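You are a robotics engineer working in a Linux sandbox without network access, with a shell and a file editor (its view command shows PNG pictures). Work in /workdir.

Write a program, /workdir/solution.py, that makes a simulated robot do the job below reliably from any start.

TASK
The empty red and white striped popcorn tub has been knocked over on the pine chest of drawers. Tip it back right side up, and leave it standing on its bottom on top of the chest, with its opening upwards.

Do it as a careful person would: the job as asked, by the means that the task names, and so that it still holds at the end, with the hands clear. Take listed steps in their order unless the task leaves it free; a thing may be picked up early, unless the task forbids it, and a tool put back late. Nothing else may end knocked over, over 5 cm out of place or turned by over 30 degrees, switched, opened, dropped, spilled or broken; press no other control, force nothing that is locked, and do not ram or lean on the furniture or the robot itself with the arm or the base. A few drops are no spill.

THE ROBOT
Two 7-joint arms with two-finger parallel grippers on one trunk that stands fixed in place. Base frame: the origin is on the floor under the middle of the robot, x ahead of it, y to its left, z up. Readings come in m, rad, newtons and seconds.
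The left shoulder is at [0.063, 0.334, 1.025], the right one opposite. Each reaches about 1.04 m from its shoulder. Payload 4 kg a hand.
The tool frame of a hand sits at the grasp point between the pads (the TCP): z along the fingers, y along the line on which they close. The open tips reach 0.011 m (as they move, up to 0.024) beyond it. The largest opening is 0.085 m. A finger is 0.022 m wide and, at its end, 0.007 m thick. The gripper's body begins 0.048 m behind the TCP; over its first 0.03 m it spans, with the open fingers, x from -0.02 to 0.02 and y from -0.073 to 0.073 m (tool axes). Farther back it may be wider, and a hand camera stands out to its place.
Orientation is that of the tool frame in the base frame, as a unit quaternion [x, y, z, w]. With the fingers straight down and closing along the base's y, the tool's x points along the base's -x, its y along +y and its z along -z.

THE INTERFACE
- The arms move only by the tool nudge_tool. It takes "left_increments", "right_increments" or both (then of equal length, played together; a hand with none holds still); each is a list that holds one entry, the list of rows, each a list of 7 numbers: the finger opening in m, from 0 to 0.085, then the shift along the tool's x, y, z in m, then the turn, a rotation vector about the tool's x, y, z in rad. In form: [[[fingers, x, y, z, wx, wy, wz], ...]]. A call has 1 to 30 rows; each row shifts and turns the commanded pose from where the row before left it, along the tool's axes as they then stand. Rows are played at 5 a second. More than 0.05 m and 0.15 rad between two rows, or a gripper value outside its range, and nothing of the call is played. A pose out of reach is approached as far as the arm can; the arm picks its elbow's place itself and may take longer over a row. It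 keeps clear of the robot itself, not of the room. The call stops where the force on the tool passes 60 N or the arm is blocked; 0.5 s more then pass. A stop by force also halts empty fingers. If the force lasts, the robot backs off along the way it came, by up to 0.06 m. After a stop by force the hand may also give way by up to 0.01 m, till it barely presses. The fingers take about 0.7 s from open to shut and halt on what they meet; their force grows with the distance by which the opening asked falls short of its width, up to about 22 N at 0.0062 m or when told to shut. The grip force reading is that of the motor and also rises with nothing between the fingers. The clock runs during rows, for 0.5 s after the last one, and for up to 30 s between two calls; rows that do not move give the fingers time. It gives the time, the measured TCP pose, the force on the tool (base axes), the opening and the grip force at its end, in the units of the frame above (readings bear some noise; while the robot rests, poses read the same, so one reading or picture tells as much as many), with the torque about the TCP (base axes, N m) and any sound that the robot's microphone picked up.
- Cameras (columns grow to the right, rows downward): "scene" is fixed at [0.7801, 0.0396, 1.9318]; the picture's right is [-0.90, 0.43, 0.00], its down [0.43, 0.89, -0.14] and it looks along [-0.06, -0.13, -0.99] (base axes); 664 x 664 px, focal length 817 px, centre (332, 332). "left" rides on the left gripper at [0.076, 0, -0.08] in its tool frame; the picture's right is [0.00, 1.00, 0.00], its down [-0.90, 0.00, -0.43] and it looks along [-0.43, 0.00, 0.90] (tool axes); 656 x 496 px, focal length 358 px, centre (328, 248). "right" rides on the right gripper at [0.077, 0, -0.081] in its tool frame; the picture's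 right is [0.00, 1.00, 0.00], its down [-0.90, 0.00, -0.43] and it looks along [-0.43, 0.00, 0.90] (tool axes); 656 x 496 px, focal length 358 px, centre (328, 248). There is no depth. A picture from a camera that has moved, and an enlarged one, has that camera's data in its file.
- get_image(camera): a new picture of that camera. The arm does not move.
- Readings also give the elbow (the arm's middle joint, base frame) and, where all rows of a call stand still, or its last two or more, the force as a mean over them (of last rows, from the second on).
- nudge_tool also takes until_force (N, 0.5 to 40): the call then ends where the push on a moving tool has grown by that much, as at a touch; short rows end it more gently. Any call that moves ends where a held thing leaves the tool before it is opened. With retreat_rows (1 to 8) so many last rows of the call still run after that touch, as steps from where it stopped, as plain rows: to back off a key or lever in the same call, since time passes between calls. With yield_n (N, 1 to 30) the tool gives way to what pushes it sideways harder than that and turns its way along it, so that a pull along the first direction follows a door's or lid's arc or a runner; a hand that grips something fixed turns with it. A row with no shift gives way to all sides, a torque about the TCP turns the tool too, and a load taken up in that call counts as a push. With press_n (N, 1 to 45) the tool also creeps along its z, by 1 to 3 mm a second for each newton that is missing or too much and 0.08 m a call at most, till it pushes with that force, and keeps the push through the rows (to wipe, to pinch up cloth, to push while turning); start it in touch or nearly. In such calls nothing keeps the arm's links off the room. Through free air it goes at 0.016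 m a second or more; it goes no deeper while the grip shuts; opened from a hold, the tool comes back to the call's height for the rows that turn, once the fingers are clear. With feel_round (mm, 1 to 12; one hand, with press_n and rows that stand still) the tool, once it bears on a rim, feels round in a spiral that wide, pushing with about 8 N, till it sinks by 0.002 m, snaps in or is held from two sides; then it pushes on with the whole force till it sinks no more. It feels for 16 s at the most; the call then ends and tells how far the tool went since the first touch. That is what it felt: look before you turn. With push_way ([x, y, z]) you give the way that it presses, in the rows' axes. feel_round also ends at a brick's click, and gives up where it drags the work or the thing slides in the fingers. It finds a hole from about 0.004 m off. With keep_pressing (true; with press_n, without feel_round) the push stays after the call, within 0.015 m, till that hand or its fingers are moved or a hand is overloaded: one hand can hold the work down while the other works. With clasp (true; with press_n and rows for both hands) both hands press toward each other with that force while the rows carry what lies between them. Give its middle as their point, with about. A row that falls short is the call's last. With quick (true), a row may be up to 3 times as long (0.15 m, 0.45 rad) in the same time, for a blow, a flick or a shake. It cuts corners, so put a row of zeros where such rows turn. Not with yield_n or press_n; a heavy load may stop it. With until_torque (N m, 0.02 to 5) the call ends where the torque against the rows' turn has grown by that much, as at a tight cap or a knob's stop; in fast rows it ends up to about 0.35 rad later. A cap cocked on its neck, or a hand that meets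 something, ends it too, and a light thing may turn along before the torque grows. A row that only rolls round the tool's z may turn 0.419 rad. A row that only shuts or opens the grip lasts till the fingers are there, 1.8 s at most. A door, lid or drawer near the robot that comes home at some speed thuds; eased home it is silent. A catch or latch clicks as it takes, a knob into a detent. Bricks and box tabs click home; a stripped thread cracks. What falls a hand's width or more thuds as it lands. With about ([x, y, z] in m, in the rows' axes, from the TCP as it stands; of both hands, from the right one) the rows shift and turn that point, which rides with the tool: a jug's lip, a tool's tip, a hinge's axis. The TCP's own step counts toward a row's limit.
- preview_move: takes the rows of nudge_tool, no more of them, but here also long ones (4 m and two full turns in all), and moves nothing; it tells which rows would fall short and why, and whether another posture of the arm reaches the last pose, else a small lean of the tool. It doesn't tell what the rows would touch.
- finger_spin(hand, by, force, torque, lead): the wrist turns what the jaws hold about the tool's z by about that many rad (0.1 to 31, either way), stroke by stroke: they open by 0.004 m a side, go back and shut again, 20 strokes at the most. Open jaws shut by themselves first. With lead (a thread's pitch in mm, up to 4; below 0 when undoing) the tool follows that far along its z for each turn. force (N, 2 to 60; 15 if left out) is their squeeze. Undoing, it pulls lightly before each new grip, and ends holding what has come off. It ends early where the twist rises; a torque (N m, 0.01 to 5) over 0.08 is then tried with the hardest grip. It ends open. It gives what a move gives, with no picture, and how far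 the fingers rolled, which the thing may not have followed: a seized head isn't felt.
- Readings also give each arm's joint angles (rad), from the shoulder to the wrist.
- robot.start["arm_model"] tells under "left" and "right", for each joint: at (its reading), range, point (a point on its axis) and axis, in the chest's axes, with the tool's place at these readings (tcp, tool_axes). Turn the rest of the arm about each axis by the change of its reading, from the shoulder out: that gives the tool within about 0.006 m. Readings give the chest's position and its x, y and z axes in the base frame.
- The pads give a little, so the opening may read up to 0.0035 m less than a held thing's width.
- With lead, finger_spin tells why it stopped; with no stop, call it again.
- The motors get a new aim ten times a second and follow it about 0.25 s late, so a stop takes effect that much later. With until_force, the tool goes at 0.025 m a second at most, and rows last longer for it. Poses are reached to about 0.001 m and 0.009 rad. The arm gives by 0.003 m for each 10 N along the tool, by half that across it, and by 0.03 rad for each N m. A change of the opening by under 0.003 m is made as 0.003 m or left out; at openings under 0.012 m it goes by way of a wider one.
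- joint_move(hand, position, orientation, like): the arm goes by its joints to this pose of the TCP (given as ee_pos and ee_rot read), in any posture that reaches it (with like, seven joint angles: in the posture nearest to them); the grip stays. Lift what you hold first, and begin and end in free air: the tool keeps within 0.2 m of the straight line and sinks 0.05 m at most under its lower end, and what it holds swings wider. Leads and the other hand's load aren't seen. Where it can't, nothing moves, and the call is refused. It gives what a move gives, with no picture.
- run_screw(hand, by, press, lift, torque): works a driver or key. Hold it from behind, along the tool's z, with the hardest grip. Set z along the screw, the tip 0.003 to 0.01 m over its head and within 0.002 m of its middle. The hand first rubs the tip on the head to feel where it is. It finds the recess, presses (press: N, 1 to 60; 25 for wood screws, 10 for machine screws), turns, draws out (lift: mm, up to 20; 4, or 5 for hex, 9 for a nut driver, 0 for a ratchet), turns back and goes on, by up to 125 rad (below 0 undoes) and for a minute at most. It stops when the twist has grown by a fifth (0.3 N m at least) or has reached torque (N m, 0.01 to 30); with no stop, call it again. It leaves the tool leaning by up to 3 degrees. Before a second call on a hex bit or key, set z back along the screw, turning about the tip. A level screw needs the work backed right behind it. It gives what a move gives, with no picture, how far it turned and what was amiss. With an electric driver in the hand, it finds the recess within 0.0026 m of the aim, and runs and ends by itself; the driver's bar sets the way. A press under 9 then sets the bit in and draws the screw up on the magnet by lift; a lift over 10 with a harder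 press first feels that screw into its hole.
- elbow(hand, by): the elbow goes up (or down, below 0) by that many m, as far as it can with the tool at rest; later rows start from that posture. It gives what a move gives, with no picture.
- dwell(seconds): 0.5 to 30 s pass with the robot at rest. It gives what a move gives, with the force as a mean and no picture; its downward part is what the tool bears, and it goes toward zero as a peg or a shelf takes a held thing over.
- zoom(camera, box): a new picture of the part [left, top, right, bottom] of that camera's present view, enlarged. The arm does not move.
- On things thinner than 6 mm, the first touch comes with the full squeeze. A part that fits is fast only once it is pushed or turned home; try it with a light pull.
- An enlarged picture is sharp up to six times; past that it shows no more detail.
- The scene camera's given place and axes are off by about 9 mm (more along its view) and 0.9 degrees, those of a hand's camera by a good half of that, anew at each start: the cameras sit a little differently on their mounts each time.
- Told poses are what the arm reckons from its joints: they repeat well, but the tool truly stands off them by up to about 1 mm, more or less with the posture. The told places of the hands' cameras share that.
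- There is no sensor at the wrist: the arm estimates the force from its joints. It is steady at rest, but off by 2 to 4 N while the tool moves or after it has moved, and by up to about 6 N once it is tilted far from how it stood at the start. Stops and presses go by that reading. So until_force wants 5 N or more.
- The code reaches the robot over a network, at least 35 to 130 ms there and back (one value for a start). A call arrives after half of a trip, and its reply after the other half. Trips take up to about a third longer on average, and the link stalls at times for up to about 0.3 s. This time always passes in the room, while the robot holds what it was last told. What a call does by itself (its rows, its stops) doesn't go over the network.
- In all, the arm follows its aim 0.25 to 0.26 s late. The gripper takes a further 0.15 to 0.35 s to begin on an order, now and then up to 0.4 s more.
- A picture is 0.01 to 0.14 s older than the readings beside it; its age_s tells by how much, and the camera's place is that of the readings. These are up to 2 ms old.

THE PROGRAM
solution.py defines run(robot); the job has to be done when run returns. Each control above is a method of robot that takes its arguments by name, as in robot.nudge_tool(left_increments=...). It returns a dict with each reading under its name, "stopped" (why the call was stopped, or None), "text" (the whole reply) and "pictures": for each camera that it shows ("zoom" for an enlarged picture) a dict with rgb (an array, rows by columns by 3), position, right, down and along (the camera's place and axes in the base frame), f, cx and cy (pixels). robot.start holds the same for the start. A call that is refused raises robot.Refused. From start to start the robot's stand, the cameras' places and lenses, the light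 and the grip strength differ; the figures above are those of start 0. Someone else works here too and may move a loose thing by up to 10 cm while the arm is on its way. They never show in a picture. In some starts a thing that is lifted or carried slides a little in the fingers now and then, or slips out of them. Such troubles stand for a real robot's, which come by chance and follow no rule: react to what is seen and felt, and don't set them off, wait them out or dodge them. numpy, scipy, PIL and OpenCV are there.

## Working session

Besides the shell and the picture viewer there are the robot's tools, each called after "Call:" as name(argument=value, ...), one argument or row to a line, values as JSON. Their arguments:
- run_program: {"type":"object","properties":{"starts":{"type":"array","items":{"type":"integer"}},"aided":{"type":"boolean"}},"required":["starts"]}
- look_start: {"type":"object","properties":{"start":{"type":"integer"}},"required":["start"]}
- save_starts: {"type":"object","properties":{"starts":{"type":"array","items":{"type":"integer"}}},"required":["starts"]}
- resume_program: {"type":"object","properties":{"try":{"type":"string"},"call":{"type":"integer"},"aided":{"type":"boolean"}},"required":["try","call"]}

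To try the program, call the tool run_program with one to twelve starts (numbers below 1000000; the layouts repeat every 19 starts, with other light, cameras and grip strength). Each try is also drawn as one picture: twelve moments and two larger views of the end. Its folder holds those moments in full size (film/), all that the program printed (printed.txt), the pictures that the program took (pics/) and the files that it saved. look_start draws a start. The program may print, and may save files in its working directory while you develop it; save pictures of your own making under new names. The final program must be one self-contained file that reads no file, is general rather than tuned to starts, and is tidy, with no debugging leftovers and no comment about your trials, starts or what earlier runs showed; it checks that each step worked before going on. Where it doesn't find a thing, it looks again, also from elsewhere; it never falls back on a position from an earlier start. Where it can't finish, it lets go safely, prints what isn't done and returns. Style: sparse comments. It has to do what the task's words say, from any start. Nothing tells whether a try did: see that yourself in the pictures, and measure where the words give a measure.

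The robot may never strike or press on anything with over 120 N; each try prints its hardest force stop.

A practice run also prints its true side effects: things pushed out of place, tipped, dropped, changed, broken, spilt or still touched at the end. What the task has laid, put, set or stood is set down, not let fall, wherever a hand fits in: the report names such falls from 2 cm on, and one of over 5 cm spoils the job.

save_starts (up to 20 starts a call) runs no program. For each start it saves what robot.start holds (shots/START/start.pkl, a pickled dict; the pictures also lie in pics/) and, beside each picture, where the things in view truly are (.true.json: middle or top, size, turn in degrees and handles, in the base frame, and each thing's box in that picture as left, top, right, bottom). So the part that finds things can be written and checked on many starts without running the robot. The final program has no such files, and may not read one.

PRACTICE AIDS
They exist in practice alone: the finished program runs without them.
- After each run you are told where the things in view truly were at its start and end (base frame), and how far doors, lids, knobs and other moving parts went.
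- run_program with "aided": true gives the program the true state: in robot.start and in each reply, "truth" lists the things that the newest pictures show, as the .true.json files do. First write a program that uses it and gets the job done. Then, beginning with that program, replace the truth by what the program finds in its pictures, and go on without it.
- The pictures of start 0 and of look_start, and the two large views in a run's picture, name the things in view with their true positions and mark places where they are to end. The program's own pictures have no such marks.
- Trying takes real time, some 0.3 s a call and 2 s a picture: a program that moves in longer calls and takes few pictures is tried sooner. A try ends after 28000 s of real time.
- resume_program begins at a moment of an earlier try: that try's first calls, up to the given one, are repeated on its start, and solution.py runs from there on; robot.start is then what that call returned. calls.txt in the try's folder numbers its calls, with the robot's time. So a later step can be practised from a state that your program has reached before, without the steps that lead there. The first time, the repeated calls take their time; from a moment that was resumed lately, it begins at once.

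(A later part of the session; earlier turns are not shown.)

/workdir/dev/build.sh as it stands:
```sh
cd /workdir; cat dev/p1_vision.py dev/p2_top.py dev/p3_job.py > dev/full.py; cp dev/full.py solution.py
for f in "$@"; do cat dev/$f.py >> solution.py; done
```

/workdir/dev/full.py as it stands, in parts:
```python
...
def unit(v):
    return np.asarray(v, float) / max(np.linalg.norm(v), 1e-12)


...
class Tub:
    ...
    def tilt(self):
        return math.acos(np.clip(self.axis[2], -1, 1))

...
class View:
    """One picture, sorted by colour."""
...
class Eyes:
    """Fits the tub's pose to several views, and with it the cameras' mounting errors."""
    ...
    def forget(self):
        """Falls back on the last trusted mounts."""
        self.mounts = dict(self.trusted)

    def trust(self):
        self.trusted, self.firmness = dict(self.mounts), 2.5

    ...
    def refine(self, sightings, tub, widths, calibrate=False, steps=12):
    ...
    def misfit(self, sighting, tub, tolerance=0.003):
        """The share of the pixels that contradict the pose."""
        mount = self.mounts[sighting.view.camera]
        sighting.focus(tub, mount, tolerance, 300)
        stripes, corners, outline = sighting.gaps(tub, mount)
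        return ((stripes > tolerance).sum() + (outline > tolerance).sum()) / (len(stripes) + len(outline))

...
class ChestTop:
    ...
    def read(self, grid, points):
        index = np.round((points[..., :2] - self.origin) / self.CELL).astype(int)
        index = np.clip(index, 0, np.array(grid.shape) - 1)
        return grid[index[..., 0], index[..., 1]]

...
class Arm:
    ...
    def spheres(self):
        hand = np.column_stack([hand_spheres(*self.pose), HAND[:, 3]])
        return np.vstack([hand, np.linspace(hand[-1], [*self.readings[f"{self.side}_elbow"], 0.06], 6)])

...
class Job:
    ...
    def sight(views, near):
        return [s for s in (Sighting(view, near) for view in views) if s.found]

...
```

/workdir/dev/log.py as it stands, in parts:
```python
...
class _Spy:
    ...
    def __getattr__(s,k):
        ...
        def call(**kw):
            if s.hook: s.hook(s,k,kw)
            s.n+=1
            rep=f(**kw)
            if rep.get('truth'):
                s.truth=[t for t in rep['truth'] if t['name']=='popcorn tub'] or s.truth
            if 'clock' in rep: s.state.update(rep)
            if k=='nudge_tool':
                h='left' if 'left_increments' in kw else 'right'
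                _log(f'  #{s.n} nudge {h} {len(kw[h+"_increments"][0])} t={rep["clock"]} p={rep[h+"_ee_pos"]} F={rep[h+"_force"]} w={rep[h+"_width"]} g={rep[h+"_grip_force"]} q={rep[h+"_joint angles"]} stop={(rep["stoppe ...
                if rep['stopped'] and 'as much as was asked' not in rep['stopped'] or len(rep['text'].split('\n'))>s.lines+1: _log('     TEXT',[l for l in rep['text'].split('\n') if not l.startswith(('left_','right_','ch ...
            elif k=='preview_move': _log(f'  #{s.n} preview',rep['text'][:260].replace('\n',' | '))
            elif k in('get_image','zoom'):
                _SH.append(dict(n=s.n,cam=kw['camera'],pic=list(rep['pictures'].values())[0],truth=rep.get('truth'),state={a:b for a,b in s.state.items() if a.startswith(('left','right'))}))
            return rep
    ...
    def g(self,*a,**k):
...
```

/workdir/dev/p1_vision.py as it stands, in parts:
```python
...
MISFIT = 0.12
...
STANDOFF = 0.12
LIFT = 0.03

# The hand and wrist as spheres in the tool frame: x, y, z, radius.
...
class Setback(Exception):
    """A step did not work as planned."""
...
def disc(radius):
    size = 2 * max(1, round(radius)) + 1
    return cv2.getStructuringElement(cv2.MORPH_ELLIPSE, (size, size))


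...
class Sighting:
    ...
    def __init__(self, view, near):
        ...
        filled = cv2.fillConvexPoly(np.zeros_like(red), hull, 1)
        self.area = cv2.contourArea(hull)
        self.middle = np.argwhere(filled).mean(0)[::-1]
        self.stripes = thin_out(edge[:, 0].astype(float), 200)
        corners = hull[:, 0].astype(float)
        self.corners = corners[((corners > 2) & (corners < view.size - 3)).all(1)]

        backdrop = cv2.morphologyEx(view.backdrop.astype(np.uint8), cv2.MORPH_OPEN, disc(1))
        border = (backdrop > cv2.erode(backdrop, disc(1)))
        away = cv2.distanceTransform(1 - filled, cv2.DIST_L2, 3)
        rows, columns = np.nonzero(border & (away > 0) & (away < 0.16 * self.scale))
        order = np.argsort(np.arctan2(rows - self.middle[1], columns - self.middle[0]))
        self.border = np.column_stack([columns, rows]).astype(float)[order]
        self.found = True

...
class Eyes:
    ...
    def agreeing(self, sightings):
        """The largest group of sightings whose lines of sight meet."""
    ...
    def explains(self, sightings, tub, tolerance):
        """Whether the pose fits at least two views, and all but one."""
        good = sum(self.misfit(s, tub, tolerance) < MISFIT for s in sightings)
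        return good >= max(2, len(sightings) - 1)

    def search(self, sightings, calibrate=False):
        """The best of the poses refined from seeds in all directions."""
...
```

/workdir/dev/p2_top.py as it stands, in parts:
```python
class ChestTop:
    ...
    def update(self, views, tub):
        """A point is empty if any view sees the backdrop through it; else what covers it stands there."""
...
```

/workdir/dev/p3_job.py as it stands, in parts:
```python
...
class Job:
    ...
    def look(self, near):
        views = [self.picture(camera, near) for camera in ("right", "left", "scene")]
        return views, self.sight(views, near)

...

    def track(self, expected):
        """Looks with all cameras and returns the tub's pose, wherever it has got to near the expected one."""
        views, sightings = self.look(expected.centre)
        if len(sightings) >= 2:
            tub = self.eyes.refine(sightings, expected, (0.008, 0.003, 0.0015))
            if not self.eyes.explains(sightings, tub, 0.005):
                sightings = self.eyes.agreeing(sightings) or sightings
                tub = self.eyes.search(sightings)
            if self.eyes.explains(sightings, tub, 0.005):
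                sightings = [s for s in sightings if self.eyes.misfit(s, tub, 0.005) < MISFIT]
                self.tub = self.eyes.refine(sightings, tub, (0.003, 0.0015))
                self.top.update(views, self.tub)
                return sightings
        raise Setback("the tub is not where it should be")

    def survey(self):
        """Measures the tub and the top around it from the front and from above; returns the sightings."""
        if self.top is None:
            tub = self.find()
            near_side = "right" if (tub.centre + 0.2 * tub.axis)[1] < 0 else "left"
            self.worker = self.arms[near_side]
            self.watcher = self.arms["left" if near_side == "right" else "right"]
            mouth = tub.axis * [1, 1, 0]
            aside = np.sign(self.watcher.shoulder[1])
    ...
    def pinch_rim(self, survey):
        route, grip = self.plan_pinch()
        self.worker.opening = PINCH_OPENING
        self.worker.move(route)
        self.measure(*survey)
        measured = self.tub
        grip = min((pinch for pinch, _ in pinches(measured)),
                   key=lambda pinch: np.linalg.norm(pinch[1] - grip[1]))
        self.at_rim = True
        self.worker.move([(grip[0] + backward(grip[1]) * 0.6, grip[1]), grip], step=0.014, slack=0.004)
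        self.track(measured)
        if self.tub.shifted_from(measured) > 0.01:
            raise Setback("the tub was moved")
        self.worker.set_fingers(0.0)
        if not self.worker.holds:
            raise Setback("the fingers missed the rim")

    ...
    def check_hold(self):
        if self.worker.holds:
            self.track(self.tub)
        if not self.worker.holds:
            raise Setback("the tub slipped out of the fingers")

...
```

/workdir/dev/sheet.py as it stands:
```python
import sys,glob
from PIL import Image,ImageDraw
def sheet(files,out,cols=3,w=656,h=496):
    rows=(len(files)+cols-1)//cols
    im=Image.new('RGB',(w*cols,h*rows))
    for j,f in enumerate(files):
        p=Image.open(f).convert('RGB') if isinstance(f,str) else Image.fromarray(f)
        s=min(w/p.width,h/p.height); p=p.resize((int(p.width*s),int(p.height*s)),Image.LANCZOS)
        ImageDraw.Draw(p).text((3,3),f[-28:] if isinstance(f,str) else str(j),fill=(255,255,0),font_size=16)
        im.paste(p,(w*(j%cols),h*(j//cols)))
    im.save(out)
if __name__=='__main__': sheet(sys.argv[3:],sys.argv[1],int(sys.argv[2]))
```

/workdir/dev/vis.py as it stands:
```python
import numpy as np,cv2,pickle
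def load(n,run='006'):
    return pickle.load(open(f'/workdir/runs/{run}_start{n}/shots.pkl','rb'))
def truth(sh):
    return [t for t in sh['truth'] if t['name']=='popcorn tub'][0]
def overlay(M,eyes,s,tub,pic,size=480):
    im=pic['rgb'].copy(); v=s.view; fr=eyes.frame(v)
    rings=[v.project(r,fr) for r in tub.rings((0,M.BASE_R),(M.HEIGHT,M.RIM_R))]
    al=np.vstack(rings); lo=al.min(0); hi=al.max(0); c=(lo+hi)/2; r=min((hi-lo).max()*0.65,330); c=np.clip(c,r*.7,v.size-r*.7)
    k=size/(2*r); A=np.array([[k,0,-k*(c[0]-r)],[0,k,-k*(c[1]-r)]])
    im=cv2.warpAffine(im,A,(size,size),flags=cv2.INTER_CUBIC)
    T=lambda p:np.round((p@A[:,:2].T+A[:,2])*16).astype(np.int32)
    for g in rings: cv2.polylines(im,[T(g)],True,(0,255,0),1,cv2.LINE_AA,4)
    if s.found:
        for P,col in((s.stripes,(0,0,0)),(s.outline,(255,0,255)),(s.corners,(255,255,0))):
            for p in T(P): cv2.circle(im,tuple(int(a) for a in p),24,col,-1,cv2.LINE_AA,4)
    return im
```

View /workdir/v/s.png

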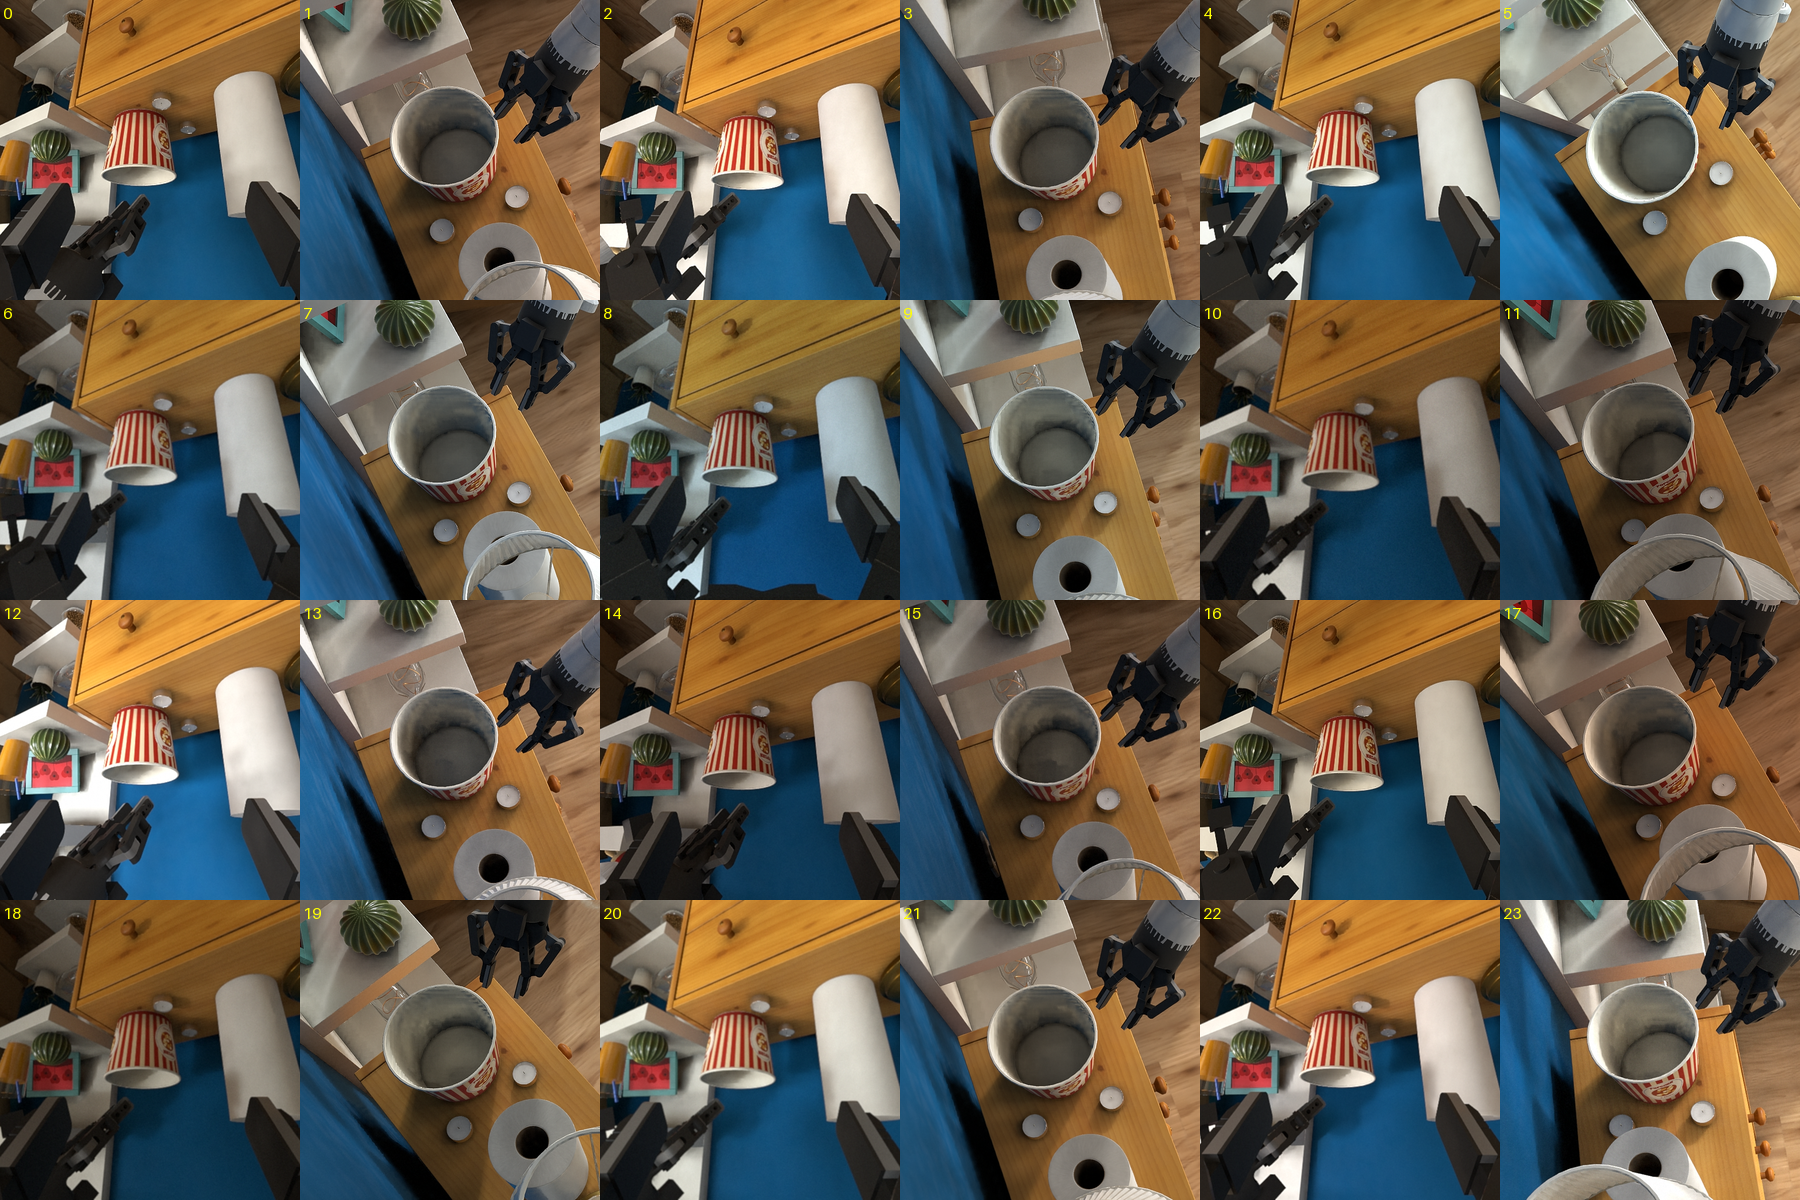

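```bash
cd /workdir && cat > dev/t7.py <<'E'
import sys,re,pickle;sys.path.insert(0,'dev')
import full as M, numpy as np, cv2
from vis import overlay; from sheet import sheet
from t4 import spheres
def replay(run,n):
    S=pickle.load(open(f'runs/{run}_start{n}/shots.pkl','rb')); L=open(f'runs/{run}_start{n}/log.txt').read().split('\n')
    steps=[]
    for l in L:
        m=re.match(r'(survey|measure|track) #(\d+).* c=\[(.*?)\] tilt=(\S+) ax=\[(.*?)\]',l)
        if m:
            k=int(m[2]); sh=[s for s in S if k-2<=s['n']<=k]
            steps.append((m[1],M.Tub(np.array(m[3].split(),float),M.unit(np.array(m[5].split(),float))),sh,[M.View(s['cam'],s['pic'],spheres(s['state'])) for s in sh]))
    return steps
if __name__=='__main__':
  ims=[]
  for n,which in((310,(3,5,6)),(301,(6,)),(306,(5,)),(304,(5,))):
    st=replay('010',n); e=M.Eyes()
    G=M.Job.sight(st[0][3],st[0][1].centre); t=e.refine(G,st[0][1],(0.012,0.008,0.004,0.0015),True)
    G2=M.Job.sight(st[1][3],st[1][1].centre); t=e.refine(G+G2,t,(0.006,0.003,0.001),True); e.trust()
    for i in which:
        _,t0,sh,V=st[i]; G=M.Job.sight(V,t0.centre)
        for cal in(False,True):
            e.forget(); t=e.refine(G,t0,(0.008,0.003,0.0015),cal)
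            print(n,i,cal,np.round(t.centre,4),round(np.degrees(t.tilt()),1),[round(float(e.misfit(g,t,0.004)),2) for g in G])
        ims+=[overlay(M,e,g,t,sh[V.index(g.view)]['pic']) for g in G[:2]]
  sheet(ims,'v/s.png',4,480,480)
E
python3 dev/t7.py
```

```text
310 3 False [ 0.8606 -0.1733  0.8263] 39.7 [0.22, 0.08, 0.0]
310 3 True [ 0.8652 -0.17    0.8292] 40.5 [0.05, 0.09, 0.0]
310 5 False [ 0.8644 -0.2259  0.7706] 1.3 [0.16, 0.06]
310 5 True [ 0.872  -0.222   0.7709] 0.6 [0.03, 0.04]
310 6 False [ 0.8652 -0.2268  0.7727] 1.5 [0.19, 0.01, 0.02]
310 6 True [ 0.8656 -0.225   0.7713] 0.2 [0.0, 0.01, 0.0]
301 6 False [ 0.9312 -0.168   0.7607] 3.0 [0.09, 0.0, 0.0]
301 6 True [ 0.9283 -0.1679  0.7638] 0.1 [0.05, 0.0, 0.0]
306 5 False [ 0.9099 -0.172   0.7704] 2.5 [0.16, 0.03]
306 5 True [ 0.9108 -0.1715  0.7684] 0.6 [0.0, 0.03]
304 5 False [ 0.8679 -0.222   0.7926] 1.3 [0.09, 0.1, 0.11]
304 5 True [ 0.8724 -0.2198  0.7926] 1.5 [0.02, 0.1, 0.1]
```

View /workdir/v/s.png

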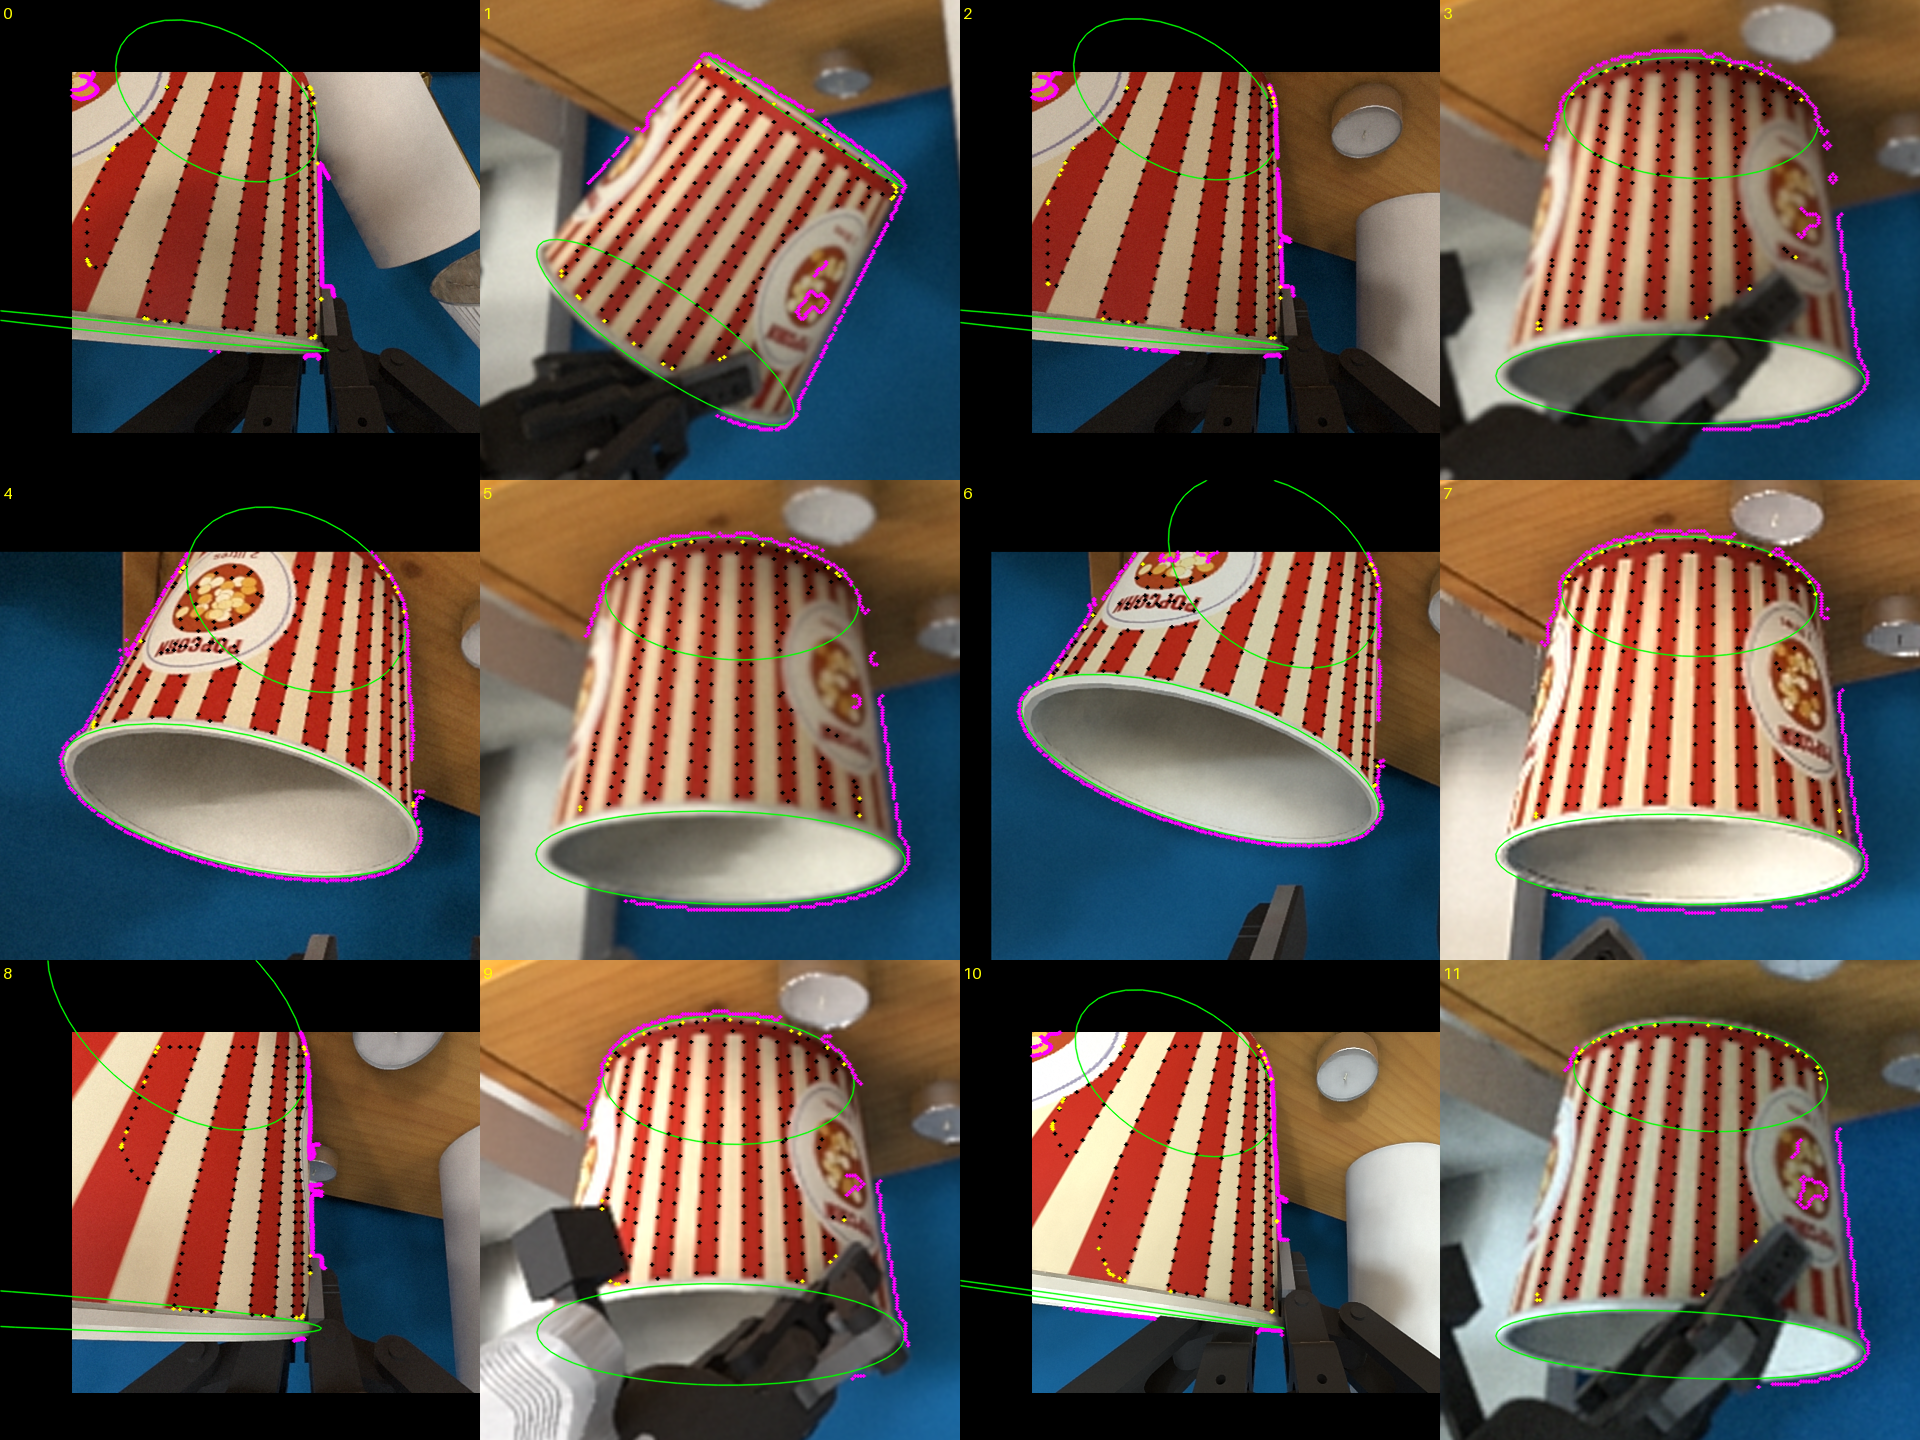

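```bash
cd /workdir && python3 - <<'E'
p='dev/p1_vision.py'; s=open(p).read()
s=s.replace('''        border = (backdrop > cv2.erode(backdrop, disc(1)))
''','''        _, patches, stats, _ = cv2.connectedComponentsWithStats(backdrop)
        backdrop &= (stats[:, cv2.CC_STAT_AREA] > (0.03 * self.scale) ** 2)[patches]
        border = backdrop > cv2.erode(backdrop, disc(1))
''')
s=s.replace("LIFT = 0.03\n","LIFT = 0.023\n")
open(p,'w').write(s)
p='dev/p3_job.py'; s=open(p).read()
i=s.index("    def track(self, expected):"); j=s.index("    def survey(self):")
s=s[:i]+'''    def track(self):
        """Looks with all cameras and finds the tub's pose anew, first trying near the last one."""
        eyes = self.eyes
        views, sightings = self.look(self.tub.centre)
        if len(sightings) >= 2:
            tub = eyes.refine(sightings, self.tub, (0.008, 0.003, 0.0015), calibrate=True)
            if not eyes.explains(sightings, tub, 0.004):
                eyes.forget()
                sightings = eyes.agreeing(sightings) or sightings
                tub = eyes.search(sightings, calibrate=True)
            if eyes.explains(sightings, tub, 0.004):
                sightings = [s for s in sightings if eyes.misfit(s, tub, 0.004) < MISFIT]
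                self.tub = eyes.refine(sightings, tub, (0.003, 0.0015), calibrate=True)
                self.top.update(views, self.tub)
                return sightings
        eyes.forget()
        raise Setback("the tub is not where it should be")

'''+s[j:]
s=s.replace("self.track(self.tub)","self.track()").replace("self.track(measured)","self.track()")
open(p,'w').write(s)
p='dev/log.py'; s=open(p).read()
s=s.replace('''            if s.hook: s.hook(s,k,kw)
            s.n+=1
            rep=f(**kw)
''','''            s.n+=1
            rep=(s.hook(s,k,kw) if s.hook else None) or f(**kw)
''')
open(p,'w').write(s)
E
cat > dev/slip.py <<'E'


class _Slip:
    def __init__(s): s.rows=0; s.at=None; s.done=False
    def __call__(s,spy,k,kw):
        if s.at is None:
            rng=np.random.default_rng(int(spy.start['pictures']['scene']['rgb'].sum()))
            s.at=int(rng.integers(2,24)); s.back=float(rng.choice([0,0.02]))
        if s.done or k!='nudge_tool' or 'right_increments' not in kw: return
        rows=kw['right_increments'][0]
        if rows[0][0]!=0 or spy.state['right_width']>0.016: return
        if s.rows+len(rows)<s.at: s.rows+=len(rows); return
        s.done=True; r=spy._r
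        r.nudge_tool(right_increments=[rows[:s.at-s.rows]])
        rep=r.nudge_tool(right_increments=[[[0.03,0,0,0,0,0,0]]*4+[[0.03,0,0,-s.back/2,0,0,0]]*2])
        rep=dict(r.nudge_tool(right_increments=[[[0,0,0,0,0,0,0]]*2])); rep['stopped']='harness slip'
        print('harness slip at row',s.at,s.back,rep['right_width']); return rep
_HOOK=_Slip()
E
sh dev/build.sh log slip; python3 dev/t7.py
```

```text
310 3 False [ 0.8596 -0.1733  0.8262] 39.3 [0.0, 0.0, 0.0]
310 3 True [ 0.8593 -0.1717  0.8257] 40.3 [0.0, 0.0, 0.0]
310 5 False [ 0.8625 -0.2262  0.7732] 1.1 [0.25, 0.0]
310 5 True [ 0.8647 -0.2261  0.7718] 0.8 [0.24, 0.0]
310 6 False [ 0.8652 -0.227   0.7725] 1.4 [0.18, 0.0, 0.01]
310 6 True [ 0.8656 -0.2248  0.7714] 0.2 [0.0, 0.0, 0.0]
301 6 False [ 0.9266 -0.1689  0.7639] 0.2 [0.0, 0.0, 0.0]
301 6 True [ 0.9267 -0.1689  0.764 ] 0.1 [0.0, 0.0, 0.0]
306 5 False [ 0.9084 -0.1706  0.7723] 0.4 [0.23, 0.0]
306 5 True [ 0.9091 -0.1707  0.7716] 0.4 [0.21, 0.0]
304 5 False [ 0.8674 -0.222   0.7925] 1.4 [0.0, 0.0, 0.0]
304 5 True [ 0.8667 -0.2214  0.7921] 1.7 [0.0, 0.0, 0.0]
```

Call:
run_program(
  starts=[0,1,2,3,4,5,6,7],
  aided=true,
)

```text
start 0: the program ran to its end; ended at 87 s after 76 calls; force stops 0; side effects: none; picture: runs/011_start0/film.png
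truly, at the start (base frame, m): popcorn tub middle [0.87, -0.127, 0.769], turned -90.0 degrees; pine chest top top [0.872, -0.012, 0.697], turned -90.0 degrees
truly, at the end (base frame, m): popcorn tub middle [0.828, -0.231, 0.765], turned -70.0 degrees; pine chest top top [0.872, -0.012, 0.697], turned -90.0 degrees; tealight middle [0.805, -0.13, 0.705], turned -90.0 degrees; kitchen roll middle [0.87, 0.015, 0.812], turned -90.0 degrees; lamp pull chain middle [0.868, 0.135, 0.954], slid to -0.0 (shut 0.0, open 0.02); maraca middle [0.834, -0.564, 0.999], turned -81.0 degrees; table lamp middle [0.872, 0.153, 0.935], turned -90.0 degrees; table lamp shade middle [0.872, 0.17, 1.117], turned to -0.0 degrees (shut 0.0, open 360.0); tealight middle [0.935, -0.13, 0.705], turned -90.0 degrees; ceramic cactus ornament middle [0.835, -0.521, 0.71], turned -90.0 degrees; top chest drawer middle [0.822, -0.012, 0.563], slid to 0.0 (shut 0.0, open 0.19)
truly, parts that move: lamp pull chain slides from 0 (shut) to 20 (open) mm: -0 at the start, -0 to -0 on the way, -0 at the end; table lamp shade turns from 0 (shut) to 360 (open) degrees: -0 at the start, -0 to -0 on the way, -0 at the end; top chest drawer slides from 0 (shut) to 190 (open) mm: 0 at the start, 0 to 0 on the way, 0 at the end
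harness slip at row 16 0.0 0.0
Setback: the right arm did not get there (harness slip)
The tub stands upright on the chest.

start 1: the program ran to its end; ended at 89 s after 72 calls; force stops 0; side effects: none; picture: runs/011_start1/film.png
truly, at the start (base frame, m): popcorn tub middle [0.87, -0.027, 0.769], turned -90.0 degrees; pine chest top top [0.872, 0.088, 0.697], turned -90.0 degrees
truly, at the end (base frame, m): popcorn tub middle [0.872, -0.118, 0.765], turned -123.0 degrees; pine chest top top [0.872, 0.088, 0.697], turned -90.0 degrees; tealight middle [0.803, -0.03, 0.705], turned -90.0 degrees; kitchen roll middle [0.87, 0.115, 0.812], turned -90.0 degrees; lamp pull chain middle [0.868, 0.235, 0.954], slid to -0.0 (shut 0.0, open 0.02); table lamp middle [0.872, 0.253, 0.935], turned -90.0 degrees; tealight middle [0.936, -0.03, 0.705], turned -90.0 degrees; table lamp shade middle [0.872, 0.27, 1.117], turned to -0.0 degrees (shut 0.0, open 360.0); maraca middle [0.834, -0.464, 0.999], turned -81.0 degrees; top chest drawer middle [0.822, 0.088, 0.563], slid to 0.0 (shut 0.0, open 0.19)
truly, parts that move: lamp pull chain slides from 0 (shut) to 20 (open) mm: -0 at the start, -0 to -0 on the way, -0 at the end; table lamp shade turns from 0 (shut) to 360 (open) degrees: -0 at the start, -0 to -0 on the way, -0 at the end; top chest drawer slides from 0 (shut) to 190 (open) mm: 0 at the start, 0 to 0 on the way, 0 at the end
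harness slip at row 5 0.02 0.0028
Setback: the right arm did not get there (harness slip)
The tub stands upright on the chest.

start 2: the program ran to its end; ended at 81 s after 69 calls; force stops 0; side effects: none; picture: runs/011_start2/film.png
truly, at the start (base frame, m): popcorn tub middle [0.92, -0.077, 0.769], turned -90.0 degrees; pine chest top top [0.922, 0.038, 0.697], turned -90.0 degrees
truly, at the end (base frame, m): popcorn tub middle [0.857, -0.188, 0.765], turned -88.0 degrees; pine chest top top [0.922, 0.038, 0.697], turned -90.0 degrees; tealight middle [0.855, -0.08, 0.705], turned -90.0 degrees; kitchen roll middle [0.92, 0.065, 0.812], turned -90.0 degrees; lamp pull chain middle [0.918, 0.185, 0.954], slid to -0.0 (shut 0.0, open 0.02); maraca middle [0.884, -0.514, 0.999], turned -81.0 degrees; table lamp middle [0.922, 0.203, 0.935], turned -90.0 degrees; table lamp shade middle [0.922, 0.219, 1.117], turned to -0.0 degrees (shut 0.0, open 360.0); tealight middle [0.986, -0.08, 0.705], turned -90.0 degrees; ceramic cactus ornament middle [0.885, -0.471, 0.71], turned -90.0 degrees; top chest drawer middle [0.872, 0.038, 0.563], slid to 0.0 (shut 0.0, open 0.19)
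truly, parts that move: table lamp shade turns from 0 (shut) to 360 (open) degrees: -0 at the start, -0 to -0 on the way, -0 at the end; top chest drawer slides from 0 (shut) to 190 (open) mm: 0 at the start, 0 to 0 on the way, 0 at the end; lamp pull chain slides from 0 (shut) to 20 (open) mm: -0 at the start, -0 to -0 on the way, -0 at the end
harness slip at row 19 0.0 0.0
Setback: the right arm did not get there (harness slip)
The tub stands upright on the chest.

start 3: the program ran to its end; ended at 92 s after 72 calls; force stops 0; side effects: none; picture: runs/011_start3/film.png
truly, at the start (base frame, m): popcorn tub middle [0.87, -0.127, 0.769], turned -90.0 degrees
truly, at the end (base frame, m): popcorn tub middle [0.857, -0.186, 0.774], turned -73.0 degrees; pine chest top top [0.871, -0.012, 0.697], turned -90.0 degrees; tealight middle [0.805, -0.13, 0.705], turned -90.0 degrees; lamp pull chain middle [0.868, 0.135, 0.954], slid to -0.0 (shut 0.0, open 0.02); kitchen roll middle [0.87, 0.015, 0.812], turned -90.0 degrees; table lamp middle [0.872, 0.153, 0.935], turned -90.0 degrees; table lamp shade middle [0.872, 0.169, 1.117], turned to -0.0 degrees (shut 0.0, open 360.0); maraca middle [0.834, -0.564, 0.999], turned -81.0 degrees; tealight middle [0.935, -0.13, 0.705], turned -90.0 degrees; ceramic cactus ornament middle [0.835, -0.521, 0.71], turned -90.0 degrees
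truly, parts that move: lamp pull chain slides from 0 (shut) to 20 (open) mm: -0 at the start, -0 to -0 on the way, -0 at the end; table lamp shade turns from 0 (shut) to 360 (open) degrees: -0 at the start, -0 to -0 on the way, -0 at the end; top chest drawer slides from 0 (shut) to 190 (open) mm: 0 at the start, 0 to 0 on the way, 0 at the end
harness slip at row 19 0.02 0.0
Setback: the right arm did not get there (harness slip)
Setback: there is no room for the tub on the chest
Setback: there is no room for the tub on the chest
Setback: there is no room for the tub on the chest
Setback: there is no room for the tub on the chest
Not done: the tub does not stand upright on the chest (there is no room for the tub on the chest).

start 4: the program ran to its end; ended at 82 s after 67 calls; force stops 0; side effects: none; picture: runs/011_start4/film.png
truly, at the start (base frame, m): popcorn tub middle [0.87, -0.027, 0.769], turned -90.0 degrees; pine chest top top [0.872, 0.088, 0.697], turned -90.0 degrees
truly, at the end (base frame, m): popcorn tub middle [0.85, -0.118, 0.765], turned -82.0 degrees; pine chest top top [0.872, 0.088, 0.697], turned -90.0 degrees; tealight middle [0.805, -0.03, 0.705], turned -90.0 degrees; kitchen roll middle [0.87, 0.115, 0.812], turned -90.0 degrees; table lamp middle [0.872, 0.253, 0.935], turned -90.0 degrees; maraca middle [0.834, -0.464, 0.999], turned -81.0 degrees; table lamp shade middle [0.872, 0.269, 1.117], turned to -0.0 degrees (shut 0.0, open 360.0); tealight middle [0.935, -0.03, 0.705], turned -90.0 degrees; ceramic cactus ornament middle [0.835, -0.421, 0.71], turned -90.0 degrees
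truly, parts that move: table lamp shade turns from 0 (shut) to 360 (open) degrees: -0 at the start, -0 to -0 on the way, -0 at the end; top chest drawer slides from 0 (shut) to 190 (open) mm: 0 at the start, 0 to 0 on the way, 0 at the end; lamp pull chain slides from 0 (shut) to 20 (open) mm: -0 at the start, -0 to -0 on the way, -0 at the end
harness slip at row 23 0.02 0.0
Setback: the right arm did not get there (harness slip)
Setback: the tub is not on the chest
Setback: the tub is not on the chest
Setback: the tub is not on the chest
Setback: the tub is not on the chest
Not done: the tub does not stand upright on the chest (the tub is not on the chest).

start 5: the program ran to its end; ended at 87 s after 71 calls; force stops 0; side effects: none; picture: runs/011_start5/film.png
truly, at the start (base frame, m): popcorn tub middle [0.92, -0.077, 0.769], turned -90.0 degrees
truly, at the end (base frame, m): popcorn tub middle [0.929, -0.172, 0.765], turned -82.0 degrees; pine chest top top [0.922, 0.038, 0.697], turned -90.0 degrees; tealight middle [0.855, -0.08, 0.705], turned -90.0 degrees; lamp pull chain middle [0.918, 0.185, 0.954], slid to -0.0 (shut 0.0, open 0.02); kitchen roll middle [0.92, 0.065, 0.812], turned -90.0 degrees; table lamp middle [0.922, 0.203, 0.935], turned -90.0 degrees; tealight middle [0.985, -0.08, 0.705], turned -90.0 degrees; maraca middle [0.884, -0.514, 0.999], turned -81.0 degrees; table lamp shade middle [0.922, 0.219, 1.117], turned to -0.0 degrees (shut 0.0, open 360.0); ceramic cactus ornament middle [0.885, -0.471, 0.71], turned -90.0 degrees
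truly, parts that move: lamp pull chain slides from 0 (shut) to 20 (open) mm: -0 at the start, -0 to -0 on the way, -0 at the end; table lamp shade turns from 0 (shut) to 360 (open) degrees: -0 at the start, -0 to -0 on the way, -0 at the end; top chest drawer slides from 0 (shut) to 190 (open) mm: 0 at the start, 0 to 0 on the way, 0 at the end
harness slip at row 2 0.0 0.006
Setback: the right arm did not get there (harness slip)
The tub stands upright on the chest.

start 6: the program ran to its end; ended at 70 s after 62 calls; force stops 0; side effects: none; picture: runs/011_start6/film.png
truly, at the start (base frame, m): popcorn tub middle [0.87, -0.127, 0.769], turned -90.0 degrees
truly, at the end (base frame, m): popcorn tub middle [0.862, -0.118, 0.776], turned -76.0 degrees; tealight middle [0.805, -0.13, 0.705], turned -90.0 degrees; lamp pull chain middle [0.868, 0.135, 0.954], slid to -0.0 (shut 0.0, open 0.02); kitchen roll middle [0.87, 0.015, 0.812], turned -90.0 degrees; table lamp middle [0.872, 0.153, 0.935], turned -90.0 degrees; table lamp shade middle [0.872, 0.169, 1.117], turned to -0.0 degrees (shut 0.0, open 360.0); maraca middle [0.834, -0.564, 0.999], turned -81.0 degrees; ceramic cactus ornament middle [0.835, -0.521, 0.71], turned -90.0 degrees
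truly, parts that move: lamp pull chain slides from 0 (shut) to 20 (open) mm: -0 at the start, -0 to -0 on the way, -0 at the end; table lamp shade turns from 0 (shut) to 360 (open) degrees: -0 at the start, -0 to -0 on the way, -0 at the end; top chest drawer slides from 0 (shut) to 190 (open) mm: 0 at the start, 0 to 0 on the way, 0 at the end
harness slip at row 10 0.02 0.0
Setback: the right arm did not get there (harness slip)
Setback: the tub is not on the chest
Setback: the tub is not on the chest
Setback: the tub is not on the chest
Setback: the tub is not on the chest
Not done: the tub does not stand upright on the chest (the tub is not on the chest).

start 7: the program ran to its end; ended at 88 s after 72 calls; force stops 0; side effects: none; picture: runs/011_start7/film.png
truly, at the start (base frame, m): popcorn tub middle [0.87, -0.027, 0.769], turned -90.0 degrees; pine chest top top [0.872, 0.088, 0.697], turned -90.0 degrees
truly, at the end (base frame, m): popcorn tub middle [0.837, -0.134, 0.765], turned -86.0 degrees; pine chest top top [0.872, 0.088, 0.697], turned -90.0 degrees; tealight middle [0.805, -0.03, 0.705], turned -90.0 degrees; lamp pull chain middle [0.868, 0.235, 0.954], slid to -0.0 (shut 0.0, open 0.02); kitchen roll middle [0.87, 0.115, 0.812], turned -90.0 degrees; table lamp middle [0.872, 0.253, 0.935], turned -90.0 degrees; table lamp shade middle [0.872, 0.27, 1.117], turned to -0.0 degrees (shut 0.0, open 360.0); maraca middle [0.834, -0.464, 0.999], turned -81.0 degrees; tealight middle [0.958, -0.011, 0.705], turned -80.0 degrees
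truly, parts that move: lamp pull chain slides from 0 (shut) to 20 (open) mm: -0 at the start, -0 to -0 on the way, -0 at the end; table lamp shade turns from 0 (shut) to 360 (open) degrees: -0 at the start, -0 to -0 on the way, -0 at the end; top chest drawer slides from 0 (shut) to 190 (open) mm: 0 at the start, 0 to 0 on the way, 0 at the end
harness slip at row 3 0.02 0.0048
Setback: the right arm did not get there (harness slip)
The tub stands upright on the chest.
```

```bash
cd /workdir && for n in 0 2 3 4 6 7; do echo "== $n"; grep -v '^  ' runs/011_start$n/log.txt | grep -E 'ERR|RAISED' | sed -E 's/cpu [0-9.]+ //; s/ax=\[[^]]*\] //' | tail -n +4 | cut -c1-170; done
python3 - <<'E'
import sys,pickle;sys.path.insert(0,'/workdir/dev')
from sheet import sheet
import numpy as np,re
ims=[]
for n in (0,2,3,4,6,7):
    d=f'/workdir/runs/011_start{n}/'
    S=pickle.load(open(d+'shots.pkl','rb')); Mp=pickle.load(open(d+'maps.pkl','rb')); L=open(d+'log.txt').read().split('\n')
    i=[j for j,l in enumerate(L) if l.startswith('withdraw')][0]
    k=int(re.search(r'#(\d+)',L[i])[1])
    ims+=[s['pic']['rgb'] for s in S if s['n']>k][:3]+[Mp[-1]]
sheet(ims,'/workdir/v/s.png',4,430,300)
E
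```

```text
== 0
track #24 c=[ 0.8719 -0.1246  0.7678] tilt=83.5 low=0.6953 top=0.6957 r0.00 l0.00 s0.00 ERR [ 1.9  2.4 -1.2] 0.5 place=[ 0.864 -0.221]
track #30 c=[ 0.8699 -0.1686  0.8127] tilt=40.9 low=0.7200 top=0.6957 r0.00 l0.00 s0.00 ERR [ 1.9  1.4 -2.3] -0.1 place=[ 0.872 -0.217]
tip_up RAISED Setback('the right arm did not get there (harness slip)')
set_down RAISED Setback('the right arm did not get there (harness slip)')
survey #42 c=[ 0.8608 -0.1643  0.7743] tilt=10.4 low=0.6964 top=0.6957 l0.00 s0.00 ERR [ 0.8  1.7 -0.7] 0.4 place=[ 0.885 -0.188]
measure #48 c=[ 0.8621 -0.1656  0.7729] tilt=10.3 low=0.6951 top=0.6943 ERR [ 2.1  0.4 -2.1] 0.3 place=[ 0.842 -0.226]
track #52 c=[ 0.8621 -0.1655  0.7726] tilt=9.8 low=0.6952 top=0.6943 r0.00 l0.00 ERR [ 2.1  0.5 -2.4] -0.2 place=[ 0.842 -0.226]
track #58 c=[ 0.844  -0.2236  0.7848] tilt=0.2 low=0.7170 top=0.6943 r0.00 l0.00 ERR [ 1.   1.4 -2.2] 0.2 place=[ 0.83 -0.23]
track #63 c=[ 0.8308 -0.2299  0.7857] tilt=0.6 low=0.7176 top=0.6943 r0.00 l0.00 ERR [ 1.8  1.1 -1.3] 0.6 place=[ 0.866 -0.222]
track #68 c=[ 0.8304 -0.2306  0.7633] tilt=0.5 low=0.6953 top=0.6943 r0.00 l0.00 ERR [ 2.4  0.4 -1.7] 0.5 place=[ 0.866 -0.222]
track #73 c=[ 0.8303 -0.2308  0.7633] tilt=0.1 low=0.6957 top=0.6943 r0.00 l0.00 ERR [ 2.3  0.2 -1.7] 0.1 place=[ 0.866 -0.222]
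== 2
track #23 c=[ 0.9207 -0.0753  0.7696] tilt=83.5 low=0.6971 top=0.6967 r0.00 l0.00 s0.00 ERR [0.7 1.7 0.6] 0.5 place=[ 0.901 -0.172]
track #29 c=[ 0.9116 -0.1201  0.8139] tilt=40.9 low=0.7212 top=0.6967 r0.00 l0.00 s0.00 ERR [-0.4  1.9 -0.1] 0.9 place=[ 0.917 -0.168]
tip_up RAISED Setback('the right arm did not get there (harness slip)')
set_down RAISED Setback('the right arm did not get there (harness slip)')
survey #41 c=[ 0.9185 -0.1247  0.7757] tilt=9.1 low=0.6990 top=0.6967 l0.00 s0.00 ERR [-2.5  2.3  2.7] 1.1 place=[ 0.859 -0.201]
measure #46 c=[ 0.9208 -0.1266  0.7735] tilt=9.0 low=0.6969 top=0.6946 ERR [-0.2  0.4  0.5] 1.0 place=[ 0.857 -0.199]
track #50 c=[ 0.9204 -0.1261  0.773 ] tilt=8.9 low=0.6964 top=0.6946 r0.00 l0.00 s0.00 ERR [-0.6  0.9 -0. ] 0.9 place=[ 0.857 -0.187]
track #56 c=[ 0.8548 -0.187   0.7862] tilt=0.7 low=0.7178 top=0.6946 r0.00 l0.05 s0.00 ERR [-1.2  1.   0.2] -0.3 place=[ 0.857 -0.187]
track #61 c=[ 0.8557 -0.1873  0.7656] tilt=0.8 low=0.6973 top=0.6946 r0.00 l0.05 s0.00 ERR [-0.3  0.7 -0.4] -0.2 place=[ 0.857 -0.187]
track #66 c=[ 0.857  -0.1878  0.7655] tilt=0.3 low=0.6977 top=0.6946 r0.00 l0.03 s0.00 ERR [0.  0.2 0.5] 0.3 place=[ 0.857 -0.187]
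== 3
track #24 c=[ 0.8684 -0.1275  0.7704] tilt=83.4 low=0.6980 top=0.6980 r0.00 l0.00 s0.00 ERR [-1.6 -0.5  1.4] 0.4 place=[ 0.852 -0.225]
track #30 c=[ 0.8622 -0.1713  0.8154] tilt=40.2 low=0.7227 top=0.6980 r0.00 l0.00 s0.00 ERR [-2.8 -0.3  1.4] 0.2 place=[ 0.86  -0.225]
tip_up RAISED Setback('the right arm did not get there (harness slip)')
set_down RAISED Setback('the right arm did not get there (harness slip)')
survey #42 c=[ 0.8539 -0.1871  0.7763] tilt=9.3 low=0.6994 top=0.6980 l0.00 s0.00 ERR [-3.1 -1.1  2.3] 0.3 place=[ 0.794 -0.239]
pinch_rim RAISED Setback('there is no room for the tub on the chest')
== 4
track #24 c=[ 0.8677 -0.0282  0.77  ] tilt=83.2 low=0.6978 top=0.6981 r0.00 l0.00 s0.00 ERR [-2.3 -1.2  1. ] 0.2 place=[ 0.843 -0.129]
track #30 c=[ 0.8546 -0.0732  0.8147] tilt=40.4 low=0.7220 top=0.6981 r0.00 l0.00 s0.00 ERR [-3.4 -0.2  0.7] 0.4 place=[ 0.847 -0.129]
tip_up RAISED Setback('the right arm did not get there (harness slip)')
set_down RAISED Setback('the right arm did not get there (harness slip)')
survey RAISED Setback('the tub is not on the chest')
survey RAISED Setback('the tub is not on the chest')
survey RAISED Setback('the tub is not on the chest')
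survey RAISED Setback('the tub is not on the chest')
== 6
track #24 c=[ 0.8704 -0.128   0.7708] tilt=83.4 low=0.6984 top=0.6988 r0.00 l0.00 s0.00 ERR [ 0.4 -1.   1.8] 0.4 place=[ 0.854 -0.229]
tip_up RAISED Setback('the right arm did not get there (harness slip)')
set_down RAISED Setback('the right arm did not get there (harness slip)')
survey RAISED Setback('the tub is not on the chest')
survey RAISED Setback('the tub is not on the chest')
survey RAISED Setback('the tub is not on the chest')
survey RAISED Setback('the tub is not on the chest')
== 7
track #24 c=[ 0.8689 -0.0284  0.7682] tilt=83.3 low=0.6959 top=0.6963 r0.00 l0.00 s0.00 ERR [-1.1 -1.4 -0.8] 0.3 place=[ 0.856 -0.133]
tip_up RAISED Setback('the right arm did not get there (harness slip)')
set_down RAISED Setback('the right arm did not get there (harness slip)')
survey #39 c=[ 0.8688 -0.0503  0.7699] tilt=83.2 low=0.6978 top=0.6963 r0.00 l0.00 s0.00 ERR [-2.2 -1.3  0.9] 0.2 place=[ 0.889 -0.122]
measure #44 c=[ 0.8701 -0.0507  0.77  ] tilt=83.3 low=0.6977 top=0.6963 ERR [-0.9 -1.7  1. ] 0.3 place=[ 0.89  -0.119]
track #48 c=[ 0.871  -0.0499  0.7694] tilt=83.3 low=0.6971 top=0.6963 r0.00 l0.00 s0.00 ERR [ 0.  -0.9  0.4] 0.3 place=[ 0.834 -0.135]
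track #54 c=[ 0.8541 -0.0893  0.8113] tilt=41.1 low=0.7186 top=0.6963 r0.00 l0.00 s0.00 ERR [-1.9 -0.3 -0.7] 0.1 place=[ 0.834 -0.135]
track #59 c=[ 0.8331 -0.1339  0.7877] tilt=0.9 low=0.7192 top=0.6963 r0.00 l0.00 ERR [-2.9 -0.9  0.7] 0.9 place=[ 0.862 -0.123]
track #64 c=[ 0.8346 -0.1344  0.7666] tilt=1.0 low=0.6980 top=0.6963 r0.00 l0.00 ERR [-2.4 -0.4  1.6] -0.0 place=[ 0.862 -0.123]
track #69 c=[ 0.8349 -0.1347  0.7668] tilt=0.1 low=0.6992 top=0.6963 r0.00 l0.00 s0.00 ERR [-2.1 -0.7  1.8] 0.1 place=[ 0.862 -0.123]
```

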